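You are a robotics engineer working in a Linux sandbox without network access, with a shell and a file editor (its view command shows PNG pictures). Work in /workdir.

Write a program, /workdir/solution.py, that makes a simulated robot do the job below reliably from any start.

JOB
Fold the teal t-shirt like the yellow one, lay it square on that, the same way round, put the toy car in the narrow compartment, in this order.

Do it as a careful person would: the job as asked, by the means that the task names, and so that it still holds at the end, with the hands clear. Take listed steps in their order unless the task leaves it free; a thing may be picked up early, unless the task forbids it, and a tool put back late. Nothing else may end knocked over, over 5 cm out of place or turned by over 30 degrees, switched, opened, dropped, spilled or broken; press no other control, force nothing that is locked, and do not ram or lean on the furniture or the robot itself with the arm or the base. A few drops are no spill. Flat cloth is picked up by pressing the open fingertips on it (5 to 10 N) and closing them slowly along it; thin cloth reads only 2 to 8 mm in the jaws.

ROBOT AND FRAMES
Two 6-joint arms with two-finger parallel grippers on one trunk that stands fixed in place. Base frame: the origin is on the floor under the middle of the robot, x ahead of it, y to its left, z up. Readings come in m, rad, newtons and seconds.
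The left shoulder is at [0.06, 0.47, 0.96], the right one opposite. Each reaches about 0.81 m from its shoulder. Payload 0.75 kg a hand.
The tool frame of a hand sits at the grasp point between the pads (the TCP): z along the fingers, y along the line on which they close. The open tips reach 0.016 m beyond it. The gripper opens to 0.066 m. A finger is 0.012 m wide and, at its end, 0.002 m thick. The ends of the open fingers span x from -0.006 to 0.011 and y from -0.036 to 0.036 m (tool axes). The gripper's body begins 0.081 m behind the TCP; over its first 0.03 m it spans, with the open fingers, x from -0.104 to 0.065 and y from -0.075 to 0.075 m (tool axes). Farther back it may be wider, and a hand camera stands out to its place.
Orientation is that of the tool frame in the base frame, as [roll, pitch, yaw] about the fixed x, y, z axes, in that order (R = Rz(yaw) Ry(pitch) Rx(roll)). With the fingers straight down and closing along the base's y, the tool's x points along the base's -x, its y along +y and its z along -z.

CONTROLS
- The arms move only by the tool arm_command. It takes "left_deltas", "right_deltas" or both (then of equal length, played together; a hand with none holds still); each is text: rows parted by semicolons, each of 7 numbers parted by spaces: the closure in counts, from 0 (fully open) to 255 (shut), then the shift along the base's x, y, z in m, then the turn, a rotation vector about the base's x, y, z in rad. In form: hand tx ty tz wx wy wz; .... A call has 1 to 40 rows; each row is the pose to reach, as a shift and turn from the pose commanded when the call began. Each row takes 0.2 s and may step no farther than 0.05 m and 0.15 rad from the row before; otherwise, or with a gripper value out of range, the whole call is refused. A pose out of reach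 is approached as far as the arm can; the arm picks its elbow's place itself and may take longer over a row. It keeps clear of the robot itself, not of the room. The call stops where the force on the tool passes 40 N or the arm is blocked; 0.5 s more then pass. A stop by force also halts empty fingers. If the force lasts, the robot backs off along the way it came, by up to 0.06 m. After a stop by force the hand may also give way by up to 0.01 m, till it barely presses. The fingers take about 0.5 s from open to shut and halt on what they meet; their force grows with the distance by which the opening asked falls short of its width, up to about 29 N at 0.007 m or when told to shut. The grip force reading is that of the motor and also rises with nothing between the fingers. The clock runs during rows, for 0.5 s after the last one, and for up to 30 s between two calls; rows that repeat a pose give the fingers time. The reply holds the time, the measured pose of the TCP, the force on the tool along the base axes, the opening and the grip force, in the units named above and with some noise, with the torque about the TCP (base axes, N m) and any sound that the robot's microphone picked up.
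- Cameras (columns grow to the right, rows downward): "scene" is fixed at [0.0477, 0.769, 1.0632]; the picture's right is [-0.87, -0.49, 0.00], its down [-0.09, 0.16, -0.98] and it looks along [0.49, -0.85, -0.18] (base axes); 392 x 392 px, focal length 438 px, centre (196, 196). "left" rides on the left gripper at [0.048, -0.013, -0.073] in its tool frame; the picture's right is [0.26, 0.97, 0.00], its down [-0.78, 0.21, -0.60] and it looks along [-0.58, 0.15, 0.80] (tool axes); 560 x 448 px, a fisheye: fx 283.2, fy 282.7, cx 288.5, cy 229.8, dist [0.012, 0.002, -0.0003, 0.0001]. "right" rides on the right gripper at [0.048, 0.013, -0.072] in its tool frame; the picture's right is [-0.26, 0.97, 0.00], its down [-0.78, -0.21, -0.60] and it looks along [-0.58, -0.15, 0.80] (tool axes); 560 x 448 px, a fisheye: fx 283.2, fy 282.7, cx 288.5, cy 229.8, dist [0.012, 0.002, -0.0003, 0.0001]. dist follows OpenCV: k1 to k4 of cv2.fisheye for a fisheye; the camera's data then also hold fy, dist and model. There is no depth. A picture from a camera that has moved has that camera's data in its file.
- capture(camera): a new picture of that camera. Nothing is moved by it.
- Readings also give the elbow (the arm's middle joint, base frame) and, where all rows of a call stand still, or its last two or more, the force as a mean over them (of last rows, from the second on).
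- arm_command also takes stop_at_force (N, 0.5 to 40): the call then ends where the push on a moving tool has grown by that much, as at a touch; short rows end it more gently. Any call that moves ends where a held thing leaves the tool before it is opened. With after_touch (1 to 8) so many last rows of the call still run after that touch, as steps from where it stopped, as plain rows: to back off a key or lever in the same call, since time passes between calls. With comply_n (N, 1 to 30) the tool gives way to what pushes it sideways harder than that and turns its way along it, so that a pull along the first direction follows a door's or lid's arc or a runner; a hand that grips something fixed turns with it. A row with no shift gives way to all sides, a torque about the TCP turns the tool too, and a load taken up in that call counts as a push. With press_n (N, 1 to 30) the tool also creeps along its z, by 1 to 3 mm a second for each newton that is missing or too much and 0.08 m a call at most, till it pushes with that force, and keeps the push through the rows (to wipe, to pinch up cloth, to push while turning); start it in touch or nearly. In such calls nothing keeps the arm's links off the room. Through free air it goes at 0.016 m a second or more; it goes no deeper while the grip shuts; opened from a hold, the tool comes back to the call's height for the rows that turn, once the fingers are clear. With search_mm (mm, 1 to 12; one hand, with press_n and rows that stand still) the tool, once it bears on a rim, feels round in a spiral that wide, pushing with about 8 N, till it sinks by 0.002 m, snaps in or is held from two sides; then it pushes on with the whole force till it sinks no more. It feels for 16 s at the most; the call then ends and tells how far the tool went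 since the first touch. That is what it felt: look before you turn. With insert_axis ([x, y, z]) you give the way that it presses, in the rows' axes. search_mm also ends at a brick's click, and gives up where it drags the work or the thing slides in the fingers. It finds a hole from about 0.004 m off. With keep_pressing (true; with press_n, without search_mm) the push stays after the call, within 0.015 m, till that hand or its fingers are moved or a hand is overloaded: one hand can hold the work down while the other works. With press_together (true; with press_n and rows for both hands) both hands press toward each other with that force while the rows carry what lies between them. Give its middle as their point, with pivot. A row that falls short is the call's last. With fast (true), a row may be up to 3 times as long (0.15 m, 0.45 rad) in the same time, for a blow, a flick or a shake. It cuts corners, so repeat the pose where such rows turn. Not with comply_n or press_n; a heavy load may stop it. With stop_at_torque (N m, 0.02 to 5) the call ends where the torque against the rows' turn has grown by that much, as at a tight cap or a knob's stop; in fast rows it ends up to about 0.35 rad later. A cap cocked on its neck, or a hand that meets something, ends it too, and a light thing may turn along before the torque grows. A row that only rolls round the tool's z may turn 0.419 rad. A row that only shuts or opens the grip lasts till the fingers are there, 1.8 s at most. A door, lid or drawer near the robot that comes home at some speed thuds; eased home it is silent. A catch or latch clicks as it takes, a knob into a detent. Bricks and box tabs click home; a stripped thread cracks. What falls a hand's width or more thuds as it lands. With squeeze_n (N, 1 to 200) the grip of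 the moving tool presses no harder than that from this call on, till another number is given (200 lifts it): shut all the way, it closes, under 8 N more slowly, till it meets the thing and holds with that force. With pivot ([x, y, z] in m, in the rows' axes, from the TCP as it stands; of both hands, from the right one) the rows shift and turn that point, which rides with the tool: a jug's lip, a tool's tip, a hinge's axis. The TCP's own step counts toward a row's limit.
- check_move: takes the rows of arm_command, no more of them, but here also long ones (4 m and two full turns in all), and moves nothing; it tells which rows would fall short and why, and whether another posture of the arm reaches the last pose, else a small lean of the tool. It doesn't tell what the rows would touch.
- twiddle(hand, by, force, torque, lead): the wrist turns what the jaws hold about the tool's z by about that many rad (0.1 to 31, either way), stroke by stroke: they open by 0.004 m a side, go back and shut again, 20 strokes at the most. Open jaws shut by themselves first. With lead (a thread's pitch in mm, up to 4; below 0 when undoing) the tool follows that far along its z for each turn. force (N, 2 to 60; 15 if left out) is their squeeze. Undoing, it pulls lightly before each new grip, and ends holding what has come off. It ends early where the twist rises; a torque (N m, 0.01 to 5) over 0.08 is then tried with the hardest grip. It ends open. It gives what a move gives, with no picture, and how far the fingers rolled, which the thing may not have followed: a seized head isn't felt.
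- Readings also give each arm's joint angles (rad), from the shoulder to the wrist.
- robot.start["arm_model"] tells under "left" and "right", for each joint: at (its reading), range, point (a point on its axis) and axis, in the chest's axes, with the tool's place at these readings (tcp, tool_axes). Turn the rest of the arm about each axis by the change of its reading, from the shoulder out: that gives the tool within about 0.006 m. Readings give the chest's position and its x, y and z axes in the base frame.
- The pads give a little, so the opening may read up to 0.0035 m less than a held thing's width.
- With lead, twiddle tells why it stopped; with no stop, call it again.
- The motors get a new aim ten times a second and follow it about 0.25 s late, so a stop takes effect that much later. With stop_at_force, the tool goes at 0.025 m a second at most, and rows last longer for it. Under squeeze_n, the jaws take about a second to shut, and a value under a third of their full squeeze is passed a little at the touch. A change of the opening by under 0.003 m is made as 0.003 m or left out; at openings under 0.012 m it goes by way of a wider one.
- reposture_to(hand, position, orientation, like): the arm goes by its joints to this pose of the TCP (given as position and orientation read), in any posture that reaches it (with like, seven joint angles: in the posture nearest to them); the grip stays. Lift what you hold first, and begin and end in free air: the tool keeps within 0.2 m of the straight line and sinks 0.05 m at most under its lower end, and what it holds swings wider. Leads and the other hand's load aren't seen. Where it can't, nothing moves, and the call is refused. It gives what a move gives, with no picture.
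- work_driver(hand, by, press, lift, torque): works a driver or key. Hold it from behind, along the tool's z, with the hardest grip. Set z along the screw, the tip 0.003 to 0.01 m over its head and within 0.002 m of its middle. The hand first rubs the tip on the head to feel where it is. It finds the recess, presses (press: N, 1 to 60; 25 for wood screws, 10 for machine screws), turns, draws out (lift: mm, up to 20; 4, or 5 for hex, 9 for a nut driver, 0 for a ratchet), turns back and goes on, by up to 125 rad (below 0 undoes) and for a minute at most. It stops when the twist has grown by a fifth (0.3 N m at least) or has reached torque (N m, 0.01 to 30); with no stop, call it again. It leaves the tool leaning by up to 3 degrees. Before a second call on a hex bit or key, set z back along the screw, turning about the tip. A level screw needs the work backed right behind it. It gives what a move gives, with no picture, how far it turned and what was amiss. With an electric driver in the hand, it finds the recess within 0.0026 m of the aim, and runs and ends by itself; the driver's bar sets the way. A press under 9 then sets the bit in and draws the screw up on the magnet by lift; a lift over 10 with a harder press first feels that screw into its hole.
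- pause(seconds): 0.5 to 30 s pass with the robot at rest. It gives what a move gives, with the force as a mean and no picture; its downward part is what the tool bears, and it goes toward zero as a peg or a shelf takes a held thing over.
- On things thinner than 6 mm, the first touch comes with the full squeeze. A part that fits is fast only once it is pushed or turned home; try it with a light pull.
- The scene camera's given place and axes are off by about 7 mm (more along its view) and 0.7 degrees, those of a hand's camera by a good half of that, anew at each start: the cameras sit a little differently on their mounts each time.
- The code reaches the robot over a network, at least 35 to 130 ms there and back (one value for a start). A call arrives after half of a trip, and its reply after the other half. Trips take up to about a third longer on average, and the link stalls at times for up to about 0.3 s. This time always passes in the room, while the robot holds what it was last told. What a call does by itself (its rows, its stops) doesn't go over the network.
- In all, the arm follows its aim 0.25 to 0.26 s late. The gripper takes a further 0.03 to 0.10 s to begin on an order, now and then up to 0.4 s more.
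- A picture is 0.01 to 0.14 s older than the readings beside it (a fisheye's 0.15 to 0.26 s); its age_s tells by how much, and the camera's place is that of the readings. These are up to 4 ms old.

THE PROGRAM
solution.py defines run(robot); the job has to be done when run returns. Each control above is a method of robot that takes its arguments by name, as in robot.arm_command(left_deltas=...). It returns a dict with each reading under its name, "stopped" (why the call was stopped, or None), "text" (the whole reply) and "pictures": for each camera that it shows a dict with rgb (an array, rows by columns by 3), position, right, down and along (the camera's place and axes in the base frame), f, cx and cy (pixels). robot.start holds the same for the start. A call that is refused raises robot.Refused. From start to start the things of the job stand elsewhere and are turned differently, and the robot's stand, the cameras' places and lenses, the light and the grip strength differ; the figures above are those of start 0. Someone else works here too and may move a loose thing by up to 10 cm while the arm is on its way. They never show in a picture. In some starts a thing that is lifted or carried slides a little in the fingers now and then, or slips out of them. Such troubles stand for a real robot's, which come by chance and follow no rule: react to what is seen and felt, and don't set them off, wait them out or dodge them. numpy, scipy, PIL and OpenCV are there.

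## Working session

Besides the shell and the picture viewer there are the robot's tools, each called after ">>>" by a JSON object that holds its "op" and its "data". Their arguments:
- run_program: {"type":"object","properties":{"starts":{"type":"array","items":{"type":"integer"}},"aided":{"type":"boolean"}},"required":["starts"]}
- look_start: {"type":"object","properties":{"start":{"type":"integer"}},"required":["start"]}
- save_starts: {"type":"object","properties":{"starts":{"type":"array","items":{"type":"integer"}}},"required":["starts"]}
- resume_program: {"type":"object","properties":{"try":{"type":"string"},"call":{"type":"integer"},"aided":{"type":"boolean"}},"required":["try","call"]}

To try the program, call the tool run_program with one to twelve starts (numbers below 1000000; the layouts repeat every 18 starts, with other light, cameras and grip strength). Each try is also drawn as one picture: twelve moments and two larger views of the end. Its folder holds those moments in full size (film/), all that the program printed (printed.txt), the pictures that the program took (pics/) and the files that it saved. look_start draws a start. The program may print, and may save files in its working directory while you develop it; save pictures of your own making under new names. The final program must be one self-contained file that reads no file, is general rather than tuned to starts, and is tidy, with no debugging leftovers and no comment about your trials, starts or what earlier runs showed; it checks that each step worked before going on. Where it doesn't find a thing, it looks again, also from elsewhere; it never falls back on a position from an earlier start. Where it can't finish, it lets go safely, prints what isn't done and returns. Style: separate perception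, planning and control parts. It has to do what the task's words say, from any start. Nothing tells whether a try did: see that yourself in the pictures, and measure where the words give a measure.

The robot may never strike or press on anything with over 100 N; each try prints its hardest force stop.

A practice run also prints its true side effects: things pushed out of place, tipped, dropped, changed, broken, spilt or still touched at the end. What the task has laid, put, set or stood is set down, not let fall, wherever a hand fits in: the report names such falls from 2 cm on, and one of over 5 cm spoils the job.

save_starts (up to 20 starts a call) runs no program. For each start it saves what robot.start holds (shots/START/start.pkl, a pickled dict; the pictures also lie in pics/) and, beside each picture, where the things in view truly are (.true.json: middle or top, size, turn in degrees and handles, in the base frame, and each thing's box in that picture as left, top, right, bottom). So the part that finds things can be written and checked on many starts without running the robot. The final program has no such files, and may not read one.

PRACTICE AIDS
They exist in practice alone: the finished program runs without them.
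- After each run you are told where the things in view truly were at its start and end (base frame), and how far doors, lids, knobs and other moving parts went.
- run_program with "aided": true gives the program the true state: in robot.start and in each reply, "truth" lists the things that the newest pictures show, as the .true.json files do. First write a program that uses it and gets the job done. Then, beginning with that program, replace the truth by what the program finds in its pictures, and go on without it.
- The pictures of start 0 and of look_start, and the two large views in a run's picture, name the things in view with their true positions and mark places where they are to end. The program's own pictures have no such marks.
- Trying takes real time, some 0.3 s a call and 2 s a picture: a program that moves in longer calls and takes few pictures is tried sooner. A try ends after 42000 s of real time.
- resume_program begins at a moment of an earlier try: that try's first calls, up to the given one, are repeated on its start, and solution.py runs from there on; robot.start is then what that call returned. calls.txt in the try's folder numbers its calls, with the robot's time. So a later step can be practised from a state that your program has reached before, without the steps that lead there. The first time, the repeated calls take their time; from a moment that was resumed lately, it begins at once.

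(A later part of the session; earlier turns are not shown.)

```bash
cd /workdir; cat src/c_planning.py
```

```text
# =====================================================================================
# Planning: poses
# =====================================================================================

HAND_HULL = np.array([(0.065, 0.0, -0.09), (0.0, 0.06, -0.06), (0.0, -0.06, -0.06), (-0.115, 0.0, -0.125),
                      *itertools.product((-0.022, 0.022), (-0.075, 0.075), (-0.097, -0.115))])
CAMERA_PLACE, CLEAR_SIGHT = np.array([0.048, 0.0, -0.089]), np.array([-0.22, 0.0, 1.0])     # in the tool's axes
GOOD_MARGIN = 0.15
NEAREST_X = 0.265       # the hands keep this far from the trunk
SIDES = {"left": 1, "right": -1}
PARKED = {"left": Pose(np.array([0.33, 0.42, 1.05]), tool_axes(0.0)),
          "right": Pose(np.array([0.3, -0.25, 1.0]), tool_axes(rad(30)))}
REST = {h: Pose(np.array([0.36, 0.3 * side, 1.08]), FINGERS_DOWN) for h, side in SIDES.items()}


def raised(pose, height):
    return Pose(pose.tip + UP * height, pose.R)


def backed(pose, distance):
    return Pose(pose.tip - pose.R[:, 2] * distance, pose.R)


def opened(pose, opening):
    """Where the hand must be for its lower finger to stay in place as it opens by so much."""
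    return Pose(pose.tip + pose.R[:, 1] * np.sign(pose.R[2, 1]) * opening / 2, pose.R)


def yaw_of(pose):
    return heading(-perp(pose.R[:2, 1]))


def nearer_way_round(yaw, direction):
    """The yaw or its opposite, whichever is nearer to the direction."""
    return direction + wrap(2 * (yaw - direction)) / 2


def reaching(arm, tip, yaw, toward=None, least=0.0):
    """The pose at `tip` that leans least, toward the arm's bearing unless told otherwise."""
    tip = np.asarray(tip, float)
    toward = arm.bearing(tip) if toward is None else toward
    most = 50 + 400 * np.clip(tip[2] - TABLE_Z - 0.04, 0, 0.15)
    poses = [Pose(tip, tool_axes(yaw, lean, toward)) for lean in np.arange(least, rad(most), rad(2))]
    return max(poses, key=lambda pose: min(arm.margin(pose), GOOD_MARGIN))


def sidelong(arm, tip, yaw, toward, lean=rad(40)):
    """A pose that leans this way, or as nearly so as the arm's reach allows."""
    sense = np.sign(wrap(arm.bearing(tip) - toward))
    poses = [Pose(tip, tool_axes(yaw, lean + min(swing / 2, rad(9)), toward + sense * swing))
             for swing in rad(np.arange(0, 50, 2))]
    return max(poses, key=lambda pose: min(arm.margin(pose), 0.1))


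def pinching(arm, place, yaw, height=0.0):
    """The pose for a pinch: it leans only so that both fingertips stay level."""
    toward = nearer_way_round(yaw, arm.bearing(place))
    R = reaching(arm, above(place, height - 0.012), yaw, toward).R
    return Pose(above(place, height) + 0.006 * np.clip(R[2, 0] / 0.15, -1, 1) * R[:, 0], R)


def scooping(arm, edge, inward, yaw, depth, height, opening):
    """A pose leaning over an edge, its lower fingertip at that depth within the edge and that height."""
    R = sidelong(arm, above(edge + along(inward) * 0.05, 0.015), yaw, nearer_way_round(yaw + np.pi / 2, inward)).R
    return opened(Pose(above(edge + along(inward) * depth, height), R), opening)


def viewing(arm, target, height, yaw):
    """A pose whose camera sees the target from that height, clear of the fingers."""
    poses = []
    for lean in rad(sorted(range(-20, 50, 2), key=abs)):
        R = tool_axes(yaw, lean, arm.bearing(target))
        sight = R @ CLEAR_SIGHT
        poses.append(Pose(above(target, 0.0) + sight * height / sight[2] - R @ CAMERA_PLACE, R))
    return max(poses, key=lambda pose: min(arm.margin(pose), GOOD_MARGIN, arm.radius(pose.tip) - 0.1,
                                           GOOD_MARGIN + pose.tip[0] - NEAREST_X))


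def survey_poses(shift):
    """Poses of both hands whose pictures, taken together, show the table from many sides."""
    plan = [((0.36, 0.30, 1.12), 0, 0, 0), ((0.44, 0.42, 1.05), 60, 0, 0), ((0.42, 0.38, 1.0), 20, 25, -90),
            ((0.40, 0.25, 1.0), -20, 25, 90), ((0.34, 0.2, 0.92), -10, 0, 0), ((0.42, 0.26, 1.10), -80, 0, 0),
            ((0.56, 0.25, 1.08), -150, 22, -25), ((0.52, 0.22, 1.05), -30, 15, -25)]
    return [{h: Pose((np.array(tip) + shift) * [1, side, 1], tool_axes(rad(yaw * side), rad(lean), rad(toward * side)))
             for h, side in SIDES.items()} for tip, yaw, lean, toward in plan]


# =====================================================================================
# Planning: unfolding and folding
# =====================================================================================

Bench = namedtuple("Bench", "near right left")      # the part of the table where the shirt is folded
STRIP_WIDTH, STRIP_LENGTH = 0.161, 0.385
HANGING_END_Z, HANGING_LENGTH, LEVEL_REACH = 0.93, 0.41, 0.725
EASY_LAY_X, FARTHEST_LAY_X = 0.352, 0.395       # where the shirt may lie for the left hand to reach its shoulder
FIRST_CREASE, STRETCH = (0.097, 0.348), 0.008


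def bench_on(table):
    return Bench(table.near, min(-0.05, table.left - 0.39), table.left)


def ways_through(arms, legs, yaws):
    """Poses for both hands; a leg gives each hand's x, y, height and, unless it is the usual one, yaw."""
    return {h: [reaching(arms[h], above(leg[i][:2], leg[i][2]), (*leg[i], yaws[i])[3]) for leg in legs]
            for i, h in enumerate(HANDS)}


def corner_to_lift(arm, shirt, bench, direction, attempt):
    """The corner to lift the shirt by: a sleeve's, else a sharp one that lies in this direction or near the arm."""
    def usable(corner):
        return (arm.margin(raised(corner_pinch(arm, corner, 0.012), -0.015)) > 0.03
                and corner.place[0] > bench.near + 0.005 and bench.right - 0.03 < corner.place[1] < bench.left)

    def rank(corner):
        remoteness = arm.radius(corner.place) if direction is None else -corner.place @ along(direction)
        return remoteness + (corner.sharpness < rad(60))

    choice = list(filter(usable, open_sleeves(shirt) + sorted(shirt.corners(), key=rank)))
    return choice[attempt % len(choice)] if choice else None


def corner_pinch(arm, corner, depth):
    place = corner.place + depth * corner.inward
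    return pinching(arm, place, nearer_way_round(heading(corner.inward), arm.bearing(place)))


def hanging_place(bench):
    return np.array([max(bench.near + 0.14, 0.42), bench.right + 0.17])


def holding_up(arm, place):
    return reaching(arm, np.append(place, HANGING_END_Z + HANGING_LENGTH), arm.bearing(place), least=rad(60))


def hoisting(arm, start, bench):
    place = hanging_place(bench)
    halfway = reaching(arm, np.append((start.tip[:2] + place) / 2, 1.1), arm.bearing(place), least=rad(30))
    return [raised(start, 0.04), halfway, holding_up(arm, place)]


def round_the_hanging_end(arm, place):
    """Three poses on an arc round the hanging shirt's end, looking at it."""
    ways = arm.bearing(place) + rad([45, 0, -40])
    return [Pose(np.append(place + [0, -0.03] - along(way) * 0.18, HANGING_END_Z + 0.04), tool_axes(way, rad(lean)))
            for way, lean in zip(ways, (65, 42, 65))]


def end_to_take(ends):
    """The lowest end; far ones seem lower than they are."""
    return min(ends, key=lambda end: end[2] + 0.2 * end[1])


def within_level_reach(arm, place, end):
    """Where the shirt, now hanging at this place, must hang for the level hand to reach its end."""
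    return np.array([place[0], max(place[1] + LEVEL_REACH - 0.035 - arm.radius(end), 0.0)])


def free_approach(arm, place, end, ends, attempt):
    """By how much the hand's way to the end is swung off the arm's bearing, so as to pass the other ends."""
    def room(swing):
        passed = end[:2] - 0.07 * along(arm.bearing(place) + swing)
        return min(0.06, *(dist(other[:2], passed) for other in ends))

    return max(rad([35, -35] if attempt % 3 == 2 else [-35, 35]), key=room)


def taking_the_end(arm, end, direction, depth):
    """A nearly level approach to the hanging end."""
    poses = [Pose(end, tool_axes(direction, rad(lean))) for lean in (78, 70, 62, 54)]
    return max(([backed(pose, distance) for distance in (0.06, 0.02, -depth)] for pose in poses),
               key=lambda way: min(0.05, *map(arm.margin, way)))


def diagonal_lay(arms, bench, span, farthest):
    """Stretch the shirt between the hands, then lay it down while drawing it toward the robot."""
    x = min(bench.near + 0.05, farthest)
    y = min(bench.right + 0.05, bench.left - max(span, 0.41))
    start = hanging_place(bench)[0] + 0.03
    legs = [((start, y + 0.03 + 0.73 * span, 0.26 + 0.58 * span), (start, y + 0.03, 0.26))]
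    legs += [((x + ahead, y + span - 0.02, height), (x + ahead, y, height))
             for ahead, height in ((0.23, 0.335), (0.275, 0.305), (0.195, 0.215), (0.035, 0.06), (0.0, 0.02))]
    return ways_through(arms, legs, rad([-45, 60]))


def setting_down(arm, start, bench):
    """A way that lays cloth, which hangs from one hand, down on the bench."""
    out = along(arm.bearing(hanging_place(bench)))
    place = arm.shoulder[:2] + min(arm.radius(hanging_place(bench)), 0.7) * out
    legs = [((2 * start.tip[:2] + place) / 3, 0.38), (place, 0.42), (place + 0.07 * out, 0.27),
            (place - 0.07 * out, 0.03)]
    return [reaching(arm, above(*leg), arm.bearing(place)) for leg in legs]


def shoulder_pinch(arm, shirt, lie, depth):
    """A pinch where the first fold is to run; it closes along the shoulder seam, and so takes both layers."""
    outward = perp(unit(lie.table(SHOULDER) - lie.table(COLLAR[0])))
    return pinching(arm, shirt.nearest(lie.table(FIRST_CREASE)) - depth * outward, heading(outward))


def curtain_lay(arms, bench, held):
    """Lift the shirt by a shoulder and a hem corner and lay it out flat, the held side folded over.

    Gives both hands' ways, and the right hand's further way that turns the hem corner over."""
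    left, right = held["left"].tip, held["right"].tip
    x, y, span = max(bench.near + 0.04, 0.29), bench.right + 0.012, dist(left[:2], right[:2]) + STRETCH
    far, yaws = min(x + 0.44, 0.795), rad([60, 65])
    yaw = yaw_of(held["left"])
    legs = [((left[0] - 0.01, left[1], 0.05, yaw), (right[0] + 0.005, right[1] + 0.003, 0.04)),
            ((x + 0.2, y + span - 0.02, 0.26, (yaw + yaws[0]) / 2), (x + 0.08, y, 0.24))]
    for x_left, up_left, x_right, up_right in (
            (far - 0.16, 0.385, far - 0.24, 0.37), (far, 0.368, far - 0.10, 0.345), (x + 0.37, 0.31, x + 0.315, 0.28),
            (x + 0.28, 0.245, x + 0.255, 0.21), (x + 0.15, 0.14, x + 0.13, 0.125),
            (x + 0.02, 0.035, x - 0.005, 0.045), (x, 0.018, x - 0.03, 0.025)):
        apart = np.sqrt(span ** 2 - (x_left - x_right) ** 2 - (up_left - up_right) ** 2)
        legs.append(((x_left, y + apart, up_left), (x_right, y, up_right)))
    turning = [reaching(arms["right"], above((x + ahead, y), height), yaws[1])
               for ahead, height in ((-0.025, 0.042), (0.0, 0.046), (0.02, 0.034), (0.032, 0.017))]
    return ways_through(arms, legs, yaws), turning


def hem_pinch(arm, corner, depth):
    return pinching(arm, corner.place + depth * corner.inward, heading(corner.inward) - np.pi / 2)


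def sleeve_pinch(arm, shirt, lie, depth):
    """A pinch on the sleeve's upper edge near its tip, with the wrist wound up for turning it over."""
    outward = unit(lie.table(SLEEVE_TIP) - lie.table(SHOULDER))
    place = shirt.nearest(lie.table(SLEEVE_TIP) - 0.03 * outward) - depth * perp(outward)
    return pinching(arm, place, min(heading(outward) + np.pi, arm.bearing(place) + rad(160)))


def side_fold(arms, lie, held, crease):
    """Fold the open side over at the crease; the left hand rolls so that the sleeve turns over with it."""
    left, right = (lie.pattern(held[h].tip) for h in HANDS)
    sleeve, hem = left[0] - crease, max(right[0] - crease, 0.043)
    yaws = [yaw_of(held[h]) % (2 * np.pi) for h in HANDS]
    ways = {h: [] for h in HANDS}
    for out, up, up_hem, rolled in ((0.97, 0.2, 0.015, 0.0), (0.6, 0.65, 0.035, 0.25), (0.05, 0.98, 0.048, 0.5),
                                    (-0.4, 0.88, 0.045, 0.75), (-0.75, 0.55, 0.033, 0.95), (-0.97, 0.2, 0.018, 1.0)):
        yaw = yaws[0] + rolled * (lie.angle + rad(30) - yaws[0])
        tip = above(lie.table((crease + out * sleeve, left[1])), up * sleeve)
        ways["left"].append(sidelong(arms["left"], tip, yaw, lie.angle - np.pi / 2, rad(35)) if rolled
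                            else Pose(tip, held["left"].R))
        tip = above(lie.table((right[0] - hem + out * hem, right[1])), up_hem)
        ways["right"].append(reaching(arms["right"], tip, yaws[1]))
    return ways


def strip_swing(arm, bench, strip):
    """Draw the strip round by its hem end, on an arc, till the collar points to the robot."""
    radius, start, end = 0.205, strip.yaw - np.pi, rad(-10)
    first = strip.at((0.085 - strip.size[0] / 2 + radius, 0))
    last = np.array([min(bench.near + 0.311, 0.655), 0.12]) - radius * along(end)
    poses = []
    for share in np.linspace(0, 1, 9):
        angle, pivot = start + share * (end - start), first + min(share / 0.375, 1) * (last - first)
        poses.append(pinching(arm, pivot + radius * along(angle), angle, 0.005))
    return poses


PACKET_Y, FLIP_SPREAD = 0.125, 0.006
FLIP_HOLD, CARRY_HOLD = 0.068, 0.078    # how far from the collar the hands hold for the last fold, and for carrying
CARRY_SPAN = 0.11                       # fingertips this close together get the narrower lower half, too
SQUARELY = {"left": 0.0, "right": 0.0}
ASLANT = {"left": rad(10), "right": rad(-30)}       # yaws that keep the hands' bodies away from the box


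def side_scoops(block, edges, slants):
    """For each hand its edge, the heading that leads in from there, and its yaw."""
    return {h: (edge, block.yaw - side * np.pi / 2, block.yaw + slants[h])
            for (h, side), edge in zip(SIDES.items(), edges)}


def collar_flip(arms, bench, strip, held):
    """Draw the strip back, then roll its collar half over the hem half, low, so that the sides stay folded."""
    left, right = (held[h].tip[:2] for h in HANDS)
    start = strip._replace(centre=(left + right) / 2)
    back = strip._replace(centre=np.array([max(bench.near - 0.1, NEAREST_X), PACKET_Y]), yaw=0.0)
    half, end = dist(left, right) / 2 + FLIP_SPREAD, 2 * (PACKET_SIZE[0] - FLIP_HOLD)
    legs = [(start, 0.0, 0.02, 0), (back, 0.015, 0.025, 0), (back, 0.0, 0.06, 45), (back, 0.01, 0.075, 85),
            (back, 0.05, 0.085, 120), (back, end - 0.01, 0.085, 135), (back, end, 0.055, 146),
            (back, end - 0.003, 0.03, 150)]
    return abreast(arms, half, legs, SQUARELY)


def abreast(arms, half, legs, slants):
    """Ways for hands that hold both sides; a leg gives a block, how far ahead in it, the height and the roll."""
    return {h: [sidelong(arms[h], above(block.at((ahead, side * half)), height),
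                         block.yaw + slants[h] + side * rad(roll), block.yaw + slants[h] - side * np.pi / 2)
                for block, ahead, height, roll in legs] for h, side in SIDES.items()}


def carrying(arms, packet, held, pile):
    """Carry the packet onto the pile; its hanging fold is drawn over the divider, which pulls it straight."""
    left, right = (held[h].tip[:2] for h in HANDS)
    hold, top = packet.local((left + right) / 2), pile.top - TABLE_Z
    start, end = packet._replace(centre=packet.at(hold)), pile._replace(centre=pile.at(hold), yaw=pile.yaw + rad(3))
    legs = [(start, 0.0, 0.04, 0), (start, -0.025, 0.11, -10), (start, -0.03, 0.19, -15), (end, -0.09, 0.19, -15),
            (end, -0.08, top + 0.1, -15), (end, -0.04, top + 0.068, -15), (end, -0.003, top + 0.046, -12),
            (end, 0.018, top + 0.034, -5), (end, 0.015, top + 0.024, 0)]
    return abreast(arms, dist(left, right) / 2 + 0.003, legs, ASLANT)


def fetching_pinch(arm, shirt, direction, box, floor_at):
    """A pinch on a stray shirt: within its outline, toward a direction, within reach and clear of the box's walls."""
    plan = Plan(TABLE_Z, shirt.outline.min(0) - 0.01, shirt.outline.max(0) + 0.01)
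    depth = ndimage.distance_transform_edt(plan.filled(shirt.outline)) * plan.cell
    places = plan.points[..., :2]
    worth = (np.minimum(np.minimum(depth, 0.02), np.abs(box.distance(places)) - 0.015)
             + 0.1 * places @ along(direction or np.pi) - 0.3 * np.maximum(arm.radius(places), 0.58))
    place = places[np.unravel_index(np.argmax(np.where(depth > 0, worth, -1)), worth.shape)]
    return pinching(arm, place, arm.bearing(place), floor_at(place))


# =====================================================================================
# Planning: the box and the car
# =====================================================================================

def wall_grip(arm, box, height, twist=0.0):
    """A pose astride the box's end wall."""
    return reaching(arm, above(box.at((-box.size[0] / 2, 0)), height), box.yaw + twist + np.pi / 2)


def wall_twist(box, place):
    """The wall gives in the grip, so a box that is turned on the spot needs the hand to turn farther."""
    on_the_spot = dist(box.centre, place.centre) < 0.04
    return np.clip(2 * wrap(place.yaw - box.yaw), -rad(5), rad(5)) * on_the_spot


def scooping_hull(arm, scoop):
    """The points of a scooping hand that come lower than the box's rim."""
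    poses = [scooping(arm, *scoop, depth, 0.0, FULL_OPENING) for depth in (-0.016, 0.02)]
    points = np.concatenate([pose.tip + HAND_HULL @ pose.R.T for pose in poses])
    return points[points[:, 2] < TABLE_Z + BOX_HEIGHT + 0.005]


def box_for_laying(arms, bench, room, box, pile, scoops):
    """Where the box must stand for both hands to reach the pile, with room to take up the packet."""
    hand = scooping_hull(arms["right"], scoops["right"])

    def worth(place):
        left_side, end_wall = pile.carried(box, place).at((0.045, 0.07)), place.at((-box.size[0] / 2, 0))
        return min(0.735 - arms["left"].radius(left_side), place.distance(hand).min() - 0.005,
                   room.at(place.outline()).min() + 0.005, end_wall[0] - NEAREST_X + 0.025,
                   place.centre[0] - bench.near - 0.045)

    best = max((box._replace(centre=np.array([x, y]), yaw=yaw) for yaw in rad([5, 10, 15, 20])
                for x in np.arange(0.39, 0.47, 0.005) for y in np.arange(-0.26, -0.18, 0.005)), key=worth)
    return box if worth(box) > min(worth(best) - 0.01, 0.0) else best


def box_off_the_bench(bench, box):
    """Where the box leaves the bench free: where it stands, if it does so there."""
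    outline = box.outline()
    if outline[outline[:, 0] < bench.near + 0.36, 1].max(initial=-1.0) < bench.right - 0.07:
        return box
    return box._replace(centre=np.array([max(box.centre[0], bench.near + 0.3), bench.right - 0.08 - box.size[1] / 2]),
                        yaw=0.0)


def passing(*stops):
    """The blocks that the box fills on its way from stop to stop."""
    return [a._replace(centre=a.centre + share * (b.centre - a.centre), yaw=a.yaw + share * wrap(b.yaw - a.yaw))
            for a, b in zip(stops, stops[1:]) for share in np.linspace(0, 1, 6)]


def folding_space(bench):
    return Block(np.array([bench.near + 0.25, (bench.left + bench.right - 0.04) / 2]), 0.0,
                 np.array([0.6, bench.left - bench.right + 0.04]), TABLE_Z)


def scooping_space(arms, packet, scoops):
    """The packet, and the space that the hands need beside it."""
    return [packet] + [block_around(np.r_[scooping_hull(arms[h], scoops[h])[:, :2], [scoops[h][0]]], TABLE_Z)
                       for h in HANDS]


def free_place(bench, room, needed, car, cost):
    """The car at a roomy place off the blocks that are needed; `cost` ranks equally roomy places."""
    def clearance(places):
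        return np.min([block.distance(places) for block in needed]
                      + [room.at(places) - 0.012, places[:, 0] - bench.near, bench.left - places[:, 1] - 0.02], 0)

    places = room.plan.points[..., :2].reshape(-1, 2)
    place = places[np.argmax(np.minimum(clearance(places), 0.06) - cost(places))]
    return max((car._replace(centre=place, yaw=yaw) for yaw in rad([90, 120, 60, 30, 150, 0])),
               key=lambda parked: min(clearance(parked.outline()).min(), 0.03))


def parking_place(arms, bench, room, needed, car):
    """Where the car can wait: near it and, if may be, within the right hand's reach."""
    def cost(places):
        left, right = (np.abs(arms[h].radius(places) - 0.39) < 0.17 for h in HANDS)
        return 0.02 * np.linalg.norm(places - car.centre, axis=1) + np.where(right, 0, np.where(left, 0.015, 1))

    return free_place(bench, room, needed, car, cost)


def handover_place(arms, bench, room, needed, car):
    """Where one hand can leave the car for the other; only the left one may have to lean there."""
    left, right = (arms[h].radius for h in HANDS)
    car = free_place(bench, room, needed, car, lambda places: 0.4 * np.maximum(left(places) - 0.05, right(places)))
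    return car._replace(yaw=arms["left"].bearing(car.centre))


CAR_GRIP = 0.015        # the fingertips' height over the car's underside
CAR_CLEARANCE, CAR_REACH = 0.015, 0.66


def car_grip(arm, car):
    """A pose astride the middle of the car's body."""
    return reaching(arm, np.append(car.centre, car.top - CAR_HEIGHT + CAR_GRIP),
                    nearer_way_round(car.yaw, arm.bearing(car.centre) + rad(20)))


def car_set_down(arm, car, width):
    """Where to let go of the car; fingers that hold it by its wheels fit only into the compartment's top."""
    in_the_box = car.top > TABLE_Z + CAR_HEIGHT + COMPARTMENT_FLOOR / 2
    return raised(car_grip(arm, car), max((width - 0.031) * in_the_box, -0.002))


def car_way(arm, obstacles, car, goal):
    """Carry the car low, and lift it only over what stands in its way."""
    start, end = car_grip(arm, car), car_grip(arm, goal)
    poses = [between(start, end, share) for share in np.linspace(0, 1, 31)]
    low = min(start.tip[2], end.tip[2])
    heights = np.array([max([low] + [block.top + CAR_GRIP for block in obstacles if block.distance(pose.tip) < 0.045])
                        for pose in poses])
    over = np.nonzero(heights > low)[0]
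    first, last = (max(over[0] - 1, 0), min(over[-1] + 1, 30)) if len(over) else (0, 30)
    legs = [(0, heights[0]), (first, heights[0]), (first, heights.max()), (last, heights.max()), (last, heights[-1]),
            (30, heights[-1])]
    return [Pose(np.append(poses[i].tip[:2], z + CAR_CLEARANCE), poses[i].R) for i, z in dict.fromkeys(legs)]
```

```bash
cd /workdir; cat src/b2_things.py src/b3_shirt.py
```

```text
# =====================================================================================
# Perception: the things on the table
# =====================================================================================

class Block(namedtuple("Block", "centre yaw size top")):
    """An upright block; its first size is measured along `yaw`."""

    def local(self, points):
        return (np.asarray(points)[..., :2] - self.centre) @ np.c_[along(self.yaw), perp(along(self.yaw))]

    def distance(self, points):
        """How far points lie outside of its outline, seen from above."""
        beyond = np.abs(self.local(points)) - np.asarray(self.size) / 2
        return np.linalg.norm(np.maximum(beyond, 0), axis=-1) + np.minimum(beyond.max(-1), 0)

    def at(self, offsets):
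        """The places that lie so far ahead and to the left of its middle."""
        return self.centre + np.asarray(offsets) @ np.array([along(self.yaw), perp(along(self.yaw))])

    def corners(self):
        return self.at(np.array([(1, 1), (1, -1), (-1, -1), (-1, 1)]) * self.size / 2)

    def outline(self):
        return np.linspace(self.corners(), np.roll(self.corners(), 1, 0), 24).reshape(-1, 2)

    def offset(self, other):
        """How far its corners lie from those of another block, at most."""
        return np.linalg.norm(self.corners() - other.corners(), axis=1).max()

    def carried(self, old, new):
        """Where this block is once the block `old`, which holds it, has become `new`."""
        return self._replace(centre=new.at(old.local(self.centre)), yaw=self.yaw + new.yaw - old.yaw)

    def facing(self, direction):
        """The same block, with the one of its four yaws that is nearest to the direction."""
        quarters = int(np.round(wrap(direction - self.yaw) / (np.pi / 2)))
        size = np.asarray(self.size)[::-1] if quarters % 2 else self.size
        return self._replace(yaw=wrap(self.yaw + quarters * np.pi / 2), size=size)


COLOURS = {     # bounds on log(red / green) and log(blue / green), the table being grey
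    "teal": (-3.0, -0.3, -0.08, 0.28),
    "pink": (0.15, 0.62, 0.055, 0.4),
    "red": (0.62, 3.0, -0.06, 0.3),
    "yellow": (-0.1, 0.22, -3.0, -0.33),
}


def coloured(view, name):
    red, blue = np.log(view.colour[..., 0] / view.colour[..., 1]), np.log(view.colour[..., 2] / view.colour[..., 1])
    low_red, high_red, low_blue, high_blue = COLOURS[name]
    return (low_red < red) & (red < high_red) & (low_blue < blue) & (blue < high_blue)


class Plan:
    """A map of a level plane, seen from above."""

    def __init__(self, z, low=(0.1, -0.75), high=(1.1, 0.7), cell=0.004):
        self.low, self.cell = np.array(low, float), cell
        x, y = np.meshgrid(np.arange(low[0], high[0], cell), np.arange(low[1], high[1], cell))
        self.points = np.dstack([x, y, np.full_like(x, z)])

    def places(self, pixels):
        return self.low + np.asarray(pixels) * self.cell

    def pixels(self, places):
        return (np.asarray(places)[..., :2] - self.low) / self.cell

    def blend(self, views, image_of):
        """The mean of the views' images on this plane, steep and near views counting most."""
        total, weights = 0.0, 0.0
        for view in views:
            pixels = view.project(self.points)
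            steepness = (view.p[2] - self.points[..., 2]) / np.linalg.norm(self.points - view.p, axis=2)
            weight = (sample(~view.hidden, pixels) > 0.99) * np.maximum(steepness, 0) ** 4
            total, weights = total + weight * sample(image_of(view), pixels), weights + weight
        return total / np.maximum(weights, 1e-6), weights > 0.01

    def filled(self, outline):
        mask = np.zeros(self.points.shape[:2], np.uint8)
        return cv2.fillPoly(mask, [np.int32(np.round(self.pixels(outline)))], 1)

    def patches(self, mask, least_area):
        """The outlines of the mask's patches, the largest first."""
        outlines = cv2.findContours(mask.astype(np.uint8), cv2.RETR_EXTERNAL, cv2.CHAIN_APPROX_NONE)[0]
        return [self.places(outline[:, 0]) for outline in sorted(outlines, key=cv2.contourArea, reverse=True)
                if cv2.contourArea(outline) * self.cell ** 2 > least_area]


def block_around(points, top):
    centre, size, angle = cv2.minAreaRect(np.float32(points))
    return Block(np.array(centre), rad(angle), np.array(size), top)


def coloured_patches(views, names, top, least_area):
    """The outlines of the patches that show these colours at a height."""
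    plan = Plan(top)
    share, _ = plan.blend(views, lambda view: sum(coloured(view, name) for name in names))
    return plan.patches(cv2.morphologyEx((share > 0.55).astype(np.uint8), cv2.MORPH_CLOSE, disc(3)), least_area)


def coloured_blocks(views, names, top, least_area):
    return [block_around(outline, top) for outline in coloured_patches(views, names, top, least_area)]


def outline_rays(view, names, near, bottom):
    """The rays along the outline of the coloured thing that the rough block `near` stands for."""
    mask = sum(coloured(view, name) for name in names).astype(np.uint8)
    mask = cv2.morphologyEx(cv2.morphologyEx(mask, cv2.MORPH_CLOSE, disc(2)), cv2.MORPH_OPEN, disc(1))
    outlines = cv2.findContours(mask, cv2.RETR_EXTERNAL, cv2.CHAIN_APPROX_NONE)[0]
    pixels = np.concatenate([outline[:, 0] for outline in outlines if len(outline) > 30] + [np.zeros((0, 2))]) + 0.5
    rays = view.rays(pixels)
    pixels = pixels[(rays[:, 2] < -0.3) & (np.abs(block_misfit(near, bottom, view.p, rays)) < 0.02)]
    if len(pixels) < 20:
        return np.zeros((0, 3))
    hull = cv2.convexHull(np.float32(view.on_plane(pixels, near.top)[:, :2]))
    depth = np.array([cv2.pointPolygonTest(hull, tuple(p), True) for p in view.on_plane(pixels, near.top)[:, :2]])
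    visible = cv2.erode((~view.hidden).astype(np.uint8), disc(3), borderValue=0)
    return view.rays(spread(pixels[(depth < 0.003) & (sample(visible, pixels) > 0.5)], 80))


def block_misfit(block, bottom, origin, rays):
    """How far rays pass outside of a block."""
    heights = np.linspace(bottom, block.top, 5)[:, None]
    places = origin + rays * ((heights - origin[2]) / np.minimum(rays[:, 2], -0.01))[..., None]
    return block.distance(places).min(0) * np.abs(rays[:, 2])


def fit_block(views, names, guess, bottom=TABLE_Z):
    """The block whose outline fits the coloured thing's in all the views."""
    outlines = [(view.p, outline_rays(view, names, guess, bottom)) for view in views]
    if sum(len(rays) for _, rays in outlines) < 30:
        return guess
    x = start = np.r_[guess.centre, guess.yaw, guess.size, guess.top]
    leeway = np.array([0.02, 0.02, 0.3, 0.02, 0.02, 0.002])

    def residuals(x, scale):
        block = Block(x[:2], x[2], x[3:5], x[5])
        misfits = np.concatenate([block_misfit(block, bottom, *outline) for outline in outlines])
        return np.r_[0.3 * softened(misfits / scale), (x - start) / leeway]

    for scale in (0.006, 0.002):
        x = least_squares(residuals, x, args=(scale,), x_scale=leeway, max_nfev=20).x
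    return Block(x[:2], x[2], x[3:5], x[5])


def star_centre(views, outline, height):
    """The middle of the white print on the shirt within this outline, or None."""
    plan = Plan(height, outline.min(0) - 0.02, outline.max(0) + 0.02, 0.002)
    white, _ = plan.blend(views, lambda view: (np.abs(np.log(view.colour / view.colour[..., 1:2])).max(2) < 0.2)
                          & (view.colour[..., 1] > 0.6))
    stars = plan.patches((white > 0.5) & (cv2.erode(plan.filled(outline), disc(6)) > 0), 0.0004)
    return stars[0].mean(0) if stars else None


BOX_HEIGHT, COMPARTMENT_FLOOR, PILE_HEIGHT, PACKET_HEIGHT, CAR_HEIGHT = 0.068, 0.03, 0.042, 0.025, 0.03
CAR_BODY, CAR_SIZE = (0.067, 0.024), (0.074, 0.041)


def find_pile(views):
    """The yellow shirt, its yaw pointing to its collar."""
    top = TABLE_Z + PILE_HEIGHT
    blocks = coloured_blocks(views, ["yellow"], top, 0.015)
    if not blocks:
        return None
    steep = sorted(views, key=lambda view: unit(np.append(blocks[0].centre, top) - view.p)[2])
    pile = fit_block(steep[:3], ["yellow"], blocks[0], top - 0.012)
    star = star_centre(views, pile.corners(), top)
    return None if star is None else pile.facing(heading(pile.centre - star))


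def find_box(views, pile):
    """The box that the pile lies in, its yaw pointing from its narrow compartment to the pile."""
    top = TABLE_Z + BOX_HEIGHT
    filled = [block for block in coloured_blocks(views, ["pink", "yellow", "teal"], top, 0.03)
              if block.distance(pile.centre) < 0]
    walls = [patch for patch in coloured_patches(views, ["pink"], top, 0.0005)
             if filled and filled[0].distance(patch.mean(0)) < 0]
    if not walls:
        return None
    box = fit_block(views, ["pink"], fit_block(views, ["pink"], block_around(np.concatenate(walls), top)))
    lengthwise = along(box.yaw + np.argmax(box.size) * np.pi / 2)
    return box.facing(heading(lengthwise * np.sign(lengthwise @ along(pile.yaw))))


def find_compartment(views, box, pile):
    """The narrow compartment: it lies between the box's end and the bright top of the divider."""
    plan = Plan(box.top, box.centre - 0.2, box.centre + 0.2, 0.002)
    brightness, seen = plan.blend(views, lambda view: view.colour[..., 2] * coloured(view, "pink"))
    local = box.local(plan.points)
    inside = seen & (np.abs(local[..., 1]) < 0.4 * box.size[1])
    widths = 2 * box.local(pile.centre)[0] + np.arange(-0.016, 0.025, 0.002)
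    profile = np.array([brightness[inside & (np.abs(local[..., 0] + box.size[0] / 2 - width) < 0.0015)].mean()
                        for width in widths])
    width = widths[np.argmax(profile - ndimage.grey_opening(profile, 7))]
    return Block(box.at(((width - box.size[0]) / 2, 0)), box.yaw, np.array([width, box.size[1]]) - 0.006, box.top)


def find_car(views, floor=0.0):
    """The red thing of the toy car's size that stands at this height, its yaw pointing along it."""
    cars = []
    for block in coloured_blocks(views, ["red"], TABLE_Z + floor + CAR_HEIGHT, 0.0008):
        block = fit_block(views, ["red"], block, TABLE_Z + floor + 0.008)
        cars.append(block.facing(block.yaw + np.argmax(block.size) * np.pi / 2))
    car = min(cars, key=lambda car: dist(car.size, CAR_BODY), default=None)
    return car._replace(size=np.array(CAR_SIZE)) if car and dist(car.size, CAR_BODY) < 0.022 else None


def not_bare(view):
    """Where the picture shows something other than the plain table top."""
    shade = np.log(view.colour)
    contrast = cv2.morphologyEx(cv2.GaussianBlur(shade, (0, 0), 1.0), cv2.MORPH_GRADIENT, disc(3)).max(2)
    return ((np.abs(shade - shade[..., 1:2]).max(2) > 0.1) | (np.abs(shade[..., 1]) > 0.45)
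            | (contrast > max(0.12, 2 * np.median(contrast))))


class Room:
    """A map of how far places on the table lie from all things but those of the job."""

    def __init__(self, views, table, things):
        self.plan = Plan(TABLE_Z + 0.01, (table.near + 0.02, -0.7), (table.far - 0.02, table.left - 0.02))
        share, seen = self.plan.blend(views, not_bare)
        apart = np.min([thing.distance(self.plan.points) for thing in things], 0) > 0.025
        taken = (((share > 0.5) | ~seen) & apart).astype(np.uint8)
        for operation, radius in ((cv2.MORPH_CLOSE, 5), (cv2.MORPH_OPEN, 3), (cv2.MORPH_CLOSE, 12)):
            taken = cv2.morphologyEx(taken, operation, disc(radius))
        self.clearance = ndimage.distance_transform_edt(taken == 0)

    def at(self, places):
        cells = self.plan.pixels(places).T[::-1]
        return ndimage.map_coordinates(self.clearance, cells, order=1, mode="nearest") * self.plan.cell
# =====================================================================================
# Perception: the teal shirt
# =====================================================================================

Corner = namedtuple("Corner", "place inward sharpness")


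class Shirt(namedtuple("Shirt", "outline z star whole views")):
    """The lying shirt: its outline (counter-clockwise, a point every 2 mm) and that line's height, the middle of
    its print if that shows, whether all of the outline was in sight, and the pictures that it was found in."""

    def block(self, direction):
        return block_around(self.outline, TABLE_Z).facing(direction)

    def corners(self, side=0.03):
        """The outline's jutting corners; `sharpness` is the angle by which the outline turns there."""
        steps, outline = int(side / 0.002), self.outline
        before, after = outline - np.roll(outline, steps, 0), np.roll(outline, -steps, 0) - outline
        turn = wrap(np.arctan2(after[:, 1], after[:, 0]) - np.arctan2(before[:, 1], before[:, 0]))
        peaks = (turn == ndimage.maximum_filter1d(turn, 2 * steps, mode="wrap")) & (turn > rad(30))
        return [Corner(outline[i], unit(unit(after[i]) - unit(before[i])), turn[i]) for i in np.nonzero(peaks)[0]]

    def corner_near(self, place):
        near = [c for c in self.corners(0.024) if c.sharpness > rad(45) and dist(c.place, place) < 0.035]
        return min(near, key=lambda c: dist(c.place, place), default=None)

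    def nearest(self, place):
        return self.outline[np.argmin(np.linalg.norm(self.outline - place, axis=1))]

    def sides(self, block, ahead):
        """Its left and its right edge, so far ahead of the middle of its block."""
        local = block.local(self.outline)
        across = local[np.abs(local[:, 0] - ahead) < 0.005, 1]
        return block.at([(ahead, across.max()), (ahead, across.min())])


def find_shirt(views, height):
    """The shirt whose edges lie at this height over the table, or None."""
    z = TABLE_Z + height
    plan = Plan(z, (0.1, -0.55), (0.95, 0.7), 0.002)
    share, seen = plan.blend(views, lambda view: coloured(view, "teal"))
    outlines = plan.patches(cv2.morphologyEx((share > 0.7).astype(np.uint8), cv2.MORPH_CLOSE, disc(2)), 0.006)
    if not outlines:
        return None
    outline = outlines[0] if cv2.contourArea(np.float32(outlines[0]), True) > 0 else outlines[0][::-1]
    outline = ndimage.gaussian_filter1d(outline, 1.0, axis=0, mode="wrap")
    run = np.r_[0, np.cumsum(np.linalg.norm(np.roll(outline, -1, 0) - outline, axis=1))]
    outline = np.c_[tuple(np.interp(np.arange(0, run[-1], 0.002), run[:-1], line, period=run[-1])
                          for line in outline.T)]
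    rim = cv2.dilate(plan.filled(outline), disc(4)) - cv2.erode(plan.filled(outline), disc(1))
    return Shirt(outline, z, star_centre(views, outline, z), bool(seen[rim > 0].all()), list(views))


PACKET_SIZE, STAR_TO_COLLAR, CREASE_LENGTH = np.array([0.195, 0.18]), 0.111, 0.04


def creased_area(shirt, packet):
    """The area of the dark creases on the folded shirt's chest, in the view that shows most of it."""
    plan = Plan(shirt.z, packet.centre - 0.15, packet.centre + 0.15, 0.001)
    chest = cv2.erode(plan.filled(shirt.outline), disc(14)) > 0
    chest &= packet.local(plan.points)[..., 0] < packet.local(shirt.star)[0] + 0.048
    cloths = [plan.blend([view], lambda view: coloured(view, "teal"))[0] > 0.5 for view in shirt.views]
    best = np.argmax([cloth[chest].sum() for cloth in cloths])
    cloth = cv2.erode(cloths[best].astype(np.uint8), disc(3)) > 0
    light = plan.blend([shirt.views[best]], lambda view: view.rgb[..., 1])[0]
    light = np.log(cv2.GaussianBlur(light.astype(np.float32), (0, 0), 1.3) + 4)
    dark = cv2.morphologyEx(np.where(cloth, light, np.median(light[cloth])), cv2.MORPH_BLACKHAT, disc(6))
    return np.sum(dark[cloth & chest] > 0.14) * plan.cell ** 2


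def sticking_out(shirt, packet):
    """How far a part juts from either side of the folded shirt."""
    edges = np.abs([packet.local(shirt.sides(packet, share * packet.size[0]))[:, 1]
                    for share in np.linspace(-0.45, 0.45, 19)])
    return (edges.max(0) - np.percentile(edges, 65, axis=0)).max()


def packet_fault(shirt, packet, leeway):
    """What keeps the folded shirt from being neat, or None."""
    if shirt.star is None:
        return "its front is not on top"
    star = packet.local(shirt.star)
    faults = {"it is not of the yellow one's size": np.abs(packet.size - PACKET_SIZE).max() - 0.02,
              "its collar is tucked in": star[0] + STAR_TO_COLLAR - packet.size[0] / 2 - 0.015,
              "its collar is off the middle": abs(star[1]) - 0.02,
              "a part of it sticks out": sticking_out(shirt, packet) - 0.014,
              "it is creased": creased_area(shirt, packet) / CREASE_LENGTH - 0.006}
    worst = max(faults, key=faults.get)
    return worst if faults[worst] > leeway else None


def hanging_ends(views, holder):
    """The ends of the hanging shirt, the lowest first: for each, its middle 2 cm above its tip."""
    offsets = np.arange(-0.14, 0.141, 0.004)
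    heights = np.arange(holder[2] - 0.5, holder[2] - 0.15, 0.004)
    space = np.stack(np.meshgrid(holder[0] + offsets, holder[1] + offsets, heights, indexing="ij"), -1)
    possible, witnesses = np.ones(space.shape[:3], bool), np.zeros(space.shape[:3])
    for view in views:
        pixels = view.project(space.reshape(-1, len(heights), 3))
        teal = cv2.dilate(coloured(view, "teal").astype(np.uint8), disc(1))
        teal, seen = (sample(image, pixels).reshape(possible.shape) > 0.5 for image in (teal, ~view.hidden))
        possible &= teal | ~seen
        witnesses += teal
    labels, count = ndimage.label(possible & (witnesses >= 2))
    if not count:
        return []
    cloth = labels == 1 + np.argmax(np.bincount(labels.ravel())[1:])
    underside = np.where(cloth.any(2), cloth.argmax(2), len(heights))
    ends = []
    for level in range(underside.min(), underside.min() + 12):
        lobes = ndimage.label(underside <= level + 5, np.ones((3, 3)))[0]
        for lobe in np.unique(lobes[underside == level]):
            if underside[lobes == lobe].min() == level:
                ends.append(np.append(space[lobes == lobe, 0, :2].mean(0), heights[0] + 0.004 * level + 0.016))
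    return ends


# The shirt's pattern: across from its middle line, and up from its hem.
HEM_CORNER, ARMPIT, SLEEVE_TIP, SHOULDER = np.array([(0.135, 0.0), (0.146, 0.217), (0.231, 0.272), (0.128, 0.332)])
SLEEVE = [ARMPIT, (0.182, 0.202), SLEEVE_TIP, SHOULDER]
COLLAR = [(0.056, 0.368), (0.05, 0.376), (0.025, 0.364), (0.0, 0.362)]
MIRROR = np.array([-1.0, 1.0])


def stitched(corners):
    """Points every 6 mm along a line through the corners."""
    corners = np.array(corners, float)
    return np.concatenate([np.linspace(a, b, int(dist(a, b) / 0.006) + 1, endpoint=False)
                           for a, b in zip(corners, corners[1:])])


OPEN_SLEEVE = stitched([(0.144, 0.18)] + SLEEVE + COLLAR[:1])
OPEN_SIDE = stitched([(0.0, 0.0), HEM_CORNER] + SLEEVE + COLLAR)
OPEN_TOP = stitched([(0.142, 0.14)] + SLEEVE + COLLAR + [MIRROR * p for p in COLLAR[-2::-1] + [SHOULDER]])


class Lie(namedtuple("Lie", "origin angle fit")):
    """How the pattern lies on the table, and the share of it that the outline bears out."""

    def axes(self):
        return np.array([along(self.angle), perp(along(self.angle))])

    def table(self, points):
        return self.origin + np.asarray(points) @ self.axes()

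    def pattern(self, places):
        return (np.asarray(places)[..., :2] - self.origin) @ self.axes().T


def fit_pattern(shirt, part, tip=SLEEVE_TIP):
    """Where a part of the pattern fits the shirt's outline best; `tip` is a corner of that part."""
    tree = cKDTree(shirt.outline)

    def gaps(x):
        return tree.query(Lie(x[:2], x[2], 0).table(part))[0]

    tries = [np.append(corner.place - Lie(0.0, angle, 0).table(tip), angle)
             for corner in shirt.corners() for angle in rad(np.arange(0, 360, 6))]
    tries.sort(key=lambda x: np.minimum(gaps(x), 0.025).sum())
    fits = [minimize(lambda x: np.log1p((gaps(x) / 0.005) ** 2).sum(), x, method="Nelder-Mead",
                     options={"initial_simplex": x + np.r_[np.zeros((1, 3)), np.diag([0.01, 0.01, 0.06])],
                              "xatol": 3e-4, "fatol": 0.1}) for x in tries[:4]]
    if not fits:
        return Lie(np.zeros(2), 0.0, 0.0)
    x = min(fits, key=lambda fit: fit.fun).x
    return Lie(x[:2], wrap(x[2]), float(np.mean(gaps(x) < 0.012)))


def open_sleeves(shirt):
    """Places on the upper edges of sleeves that lie flat, that on the shirt's own right sleeve first."""
    places = []
    for side in (np.ones(2), MIRROR) if shirt.star is None else (MIRROR, np.ones(2)):
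        lie = fit_pattern(shirt, OPEN_SLEEVE * side, SLEEVE_TIP * side)
        tip = shirt.corner_near(lie.table(SLEEVE_TIP * side))
        if lie.fit > 0.92 and tip:
            places.append(tip._replace(place=shirt.nearest(lie.table((0.55 * SLEEVE_TIP + 0.45 * SHOULDER) * side))))
    return places


def folded_edge(shirt, lie):
    """How far from the middle line the side opposite the open one ends, from the hem to the shoulder."""
    points = lie.pattern(shirt.outline)
    return np.array([-points[np.abs(points[:, 1] - up) < 0.004, 0].min(initial=0.0)
                     for up in np.linspace(0.03, 0.32, 16)])
```

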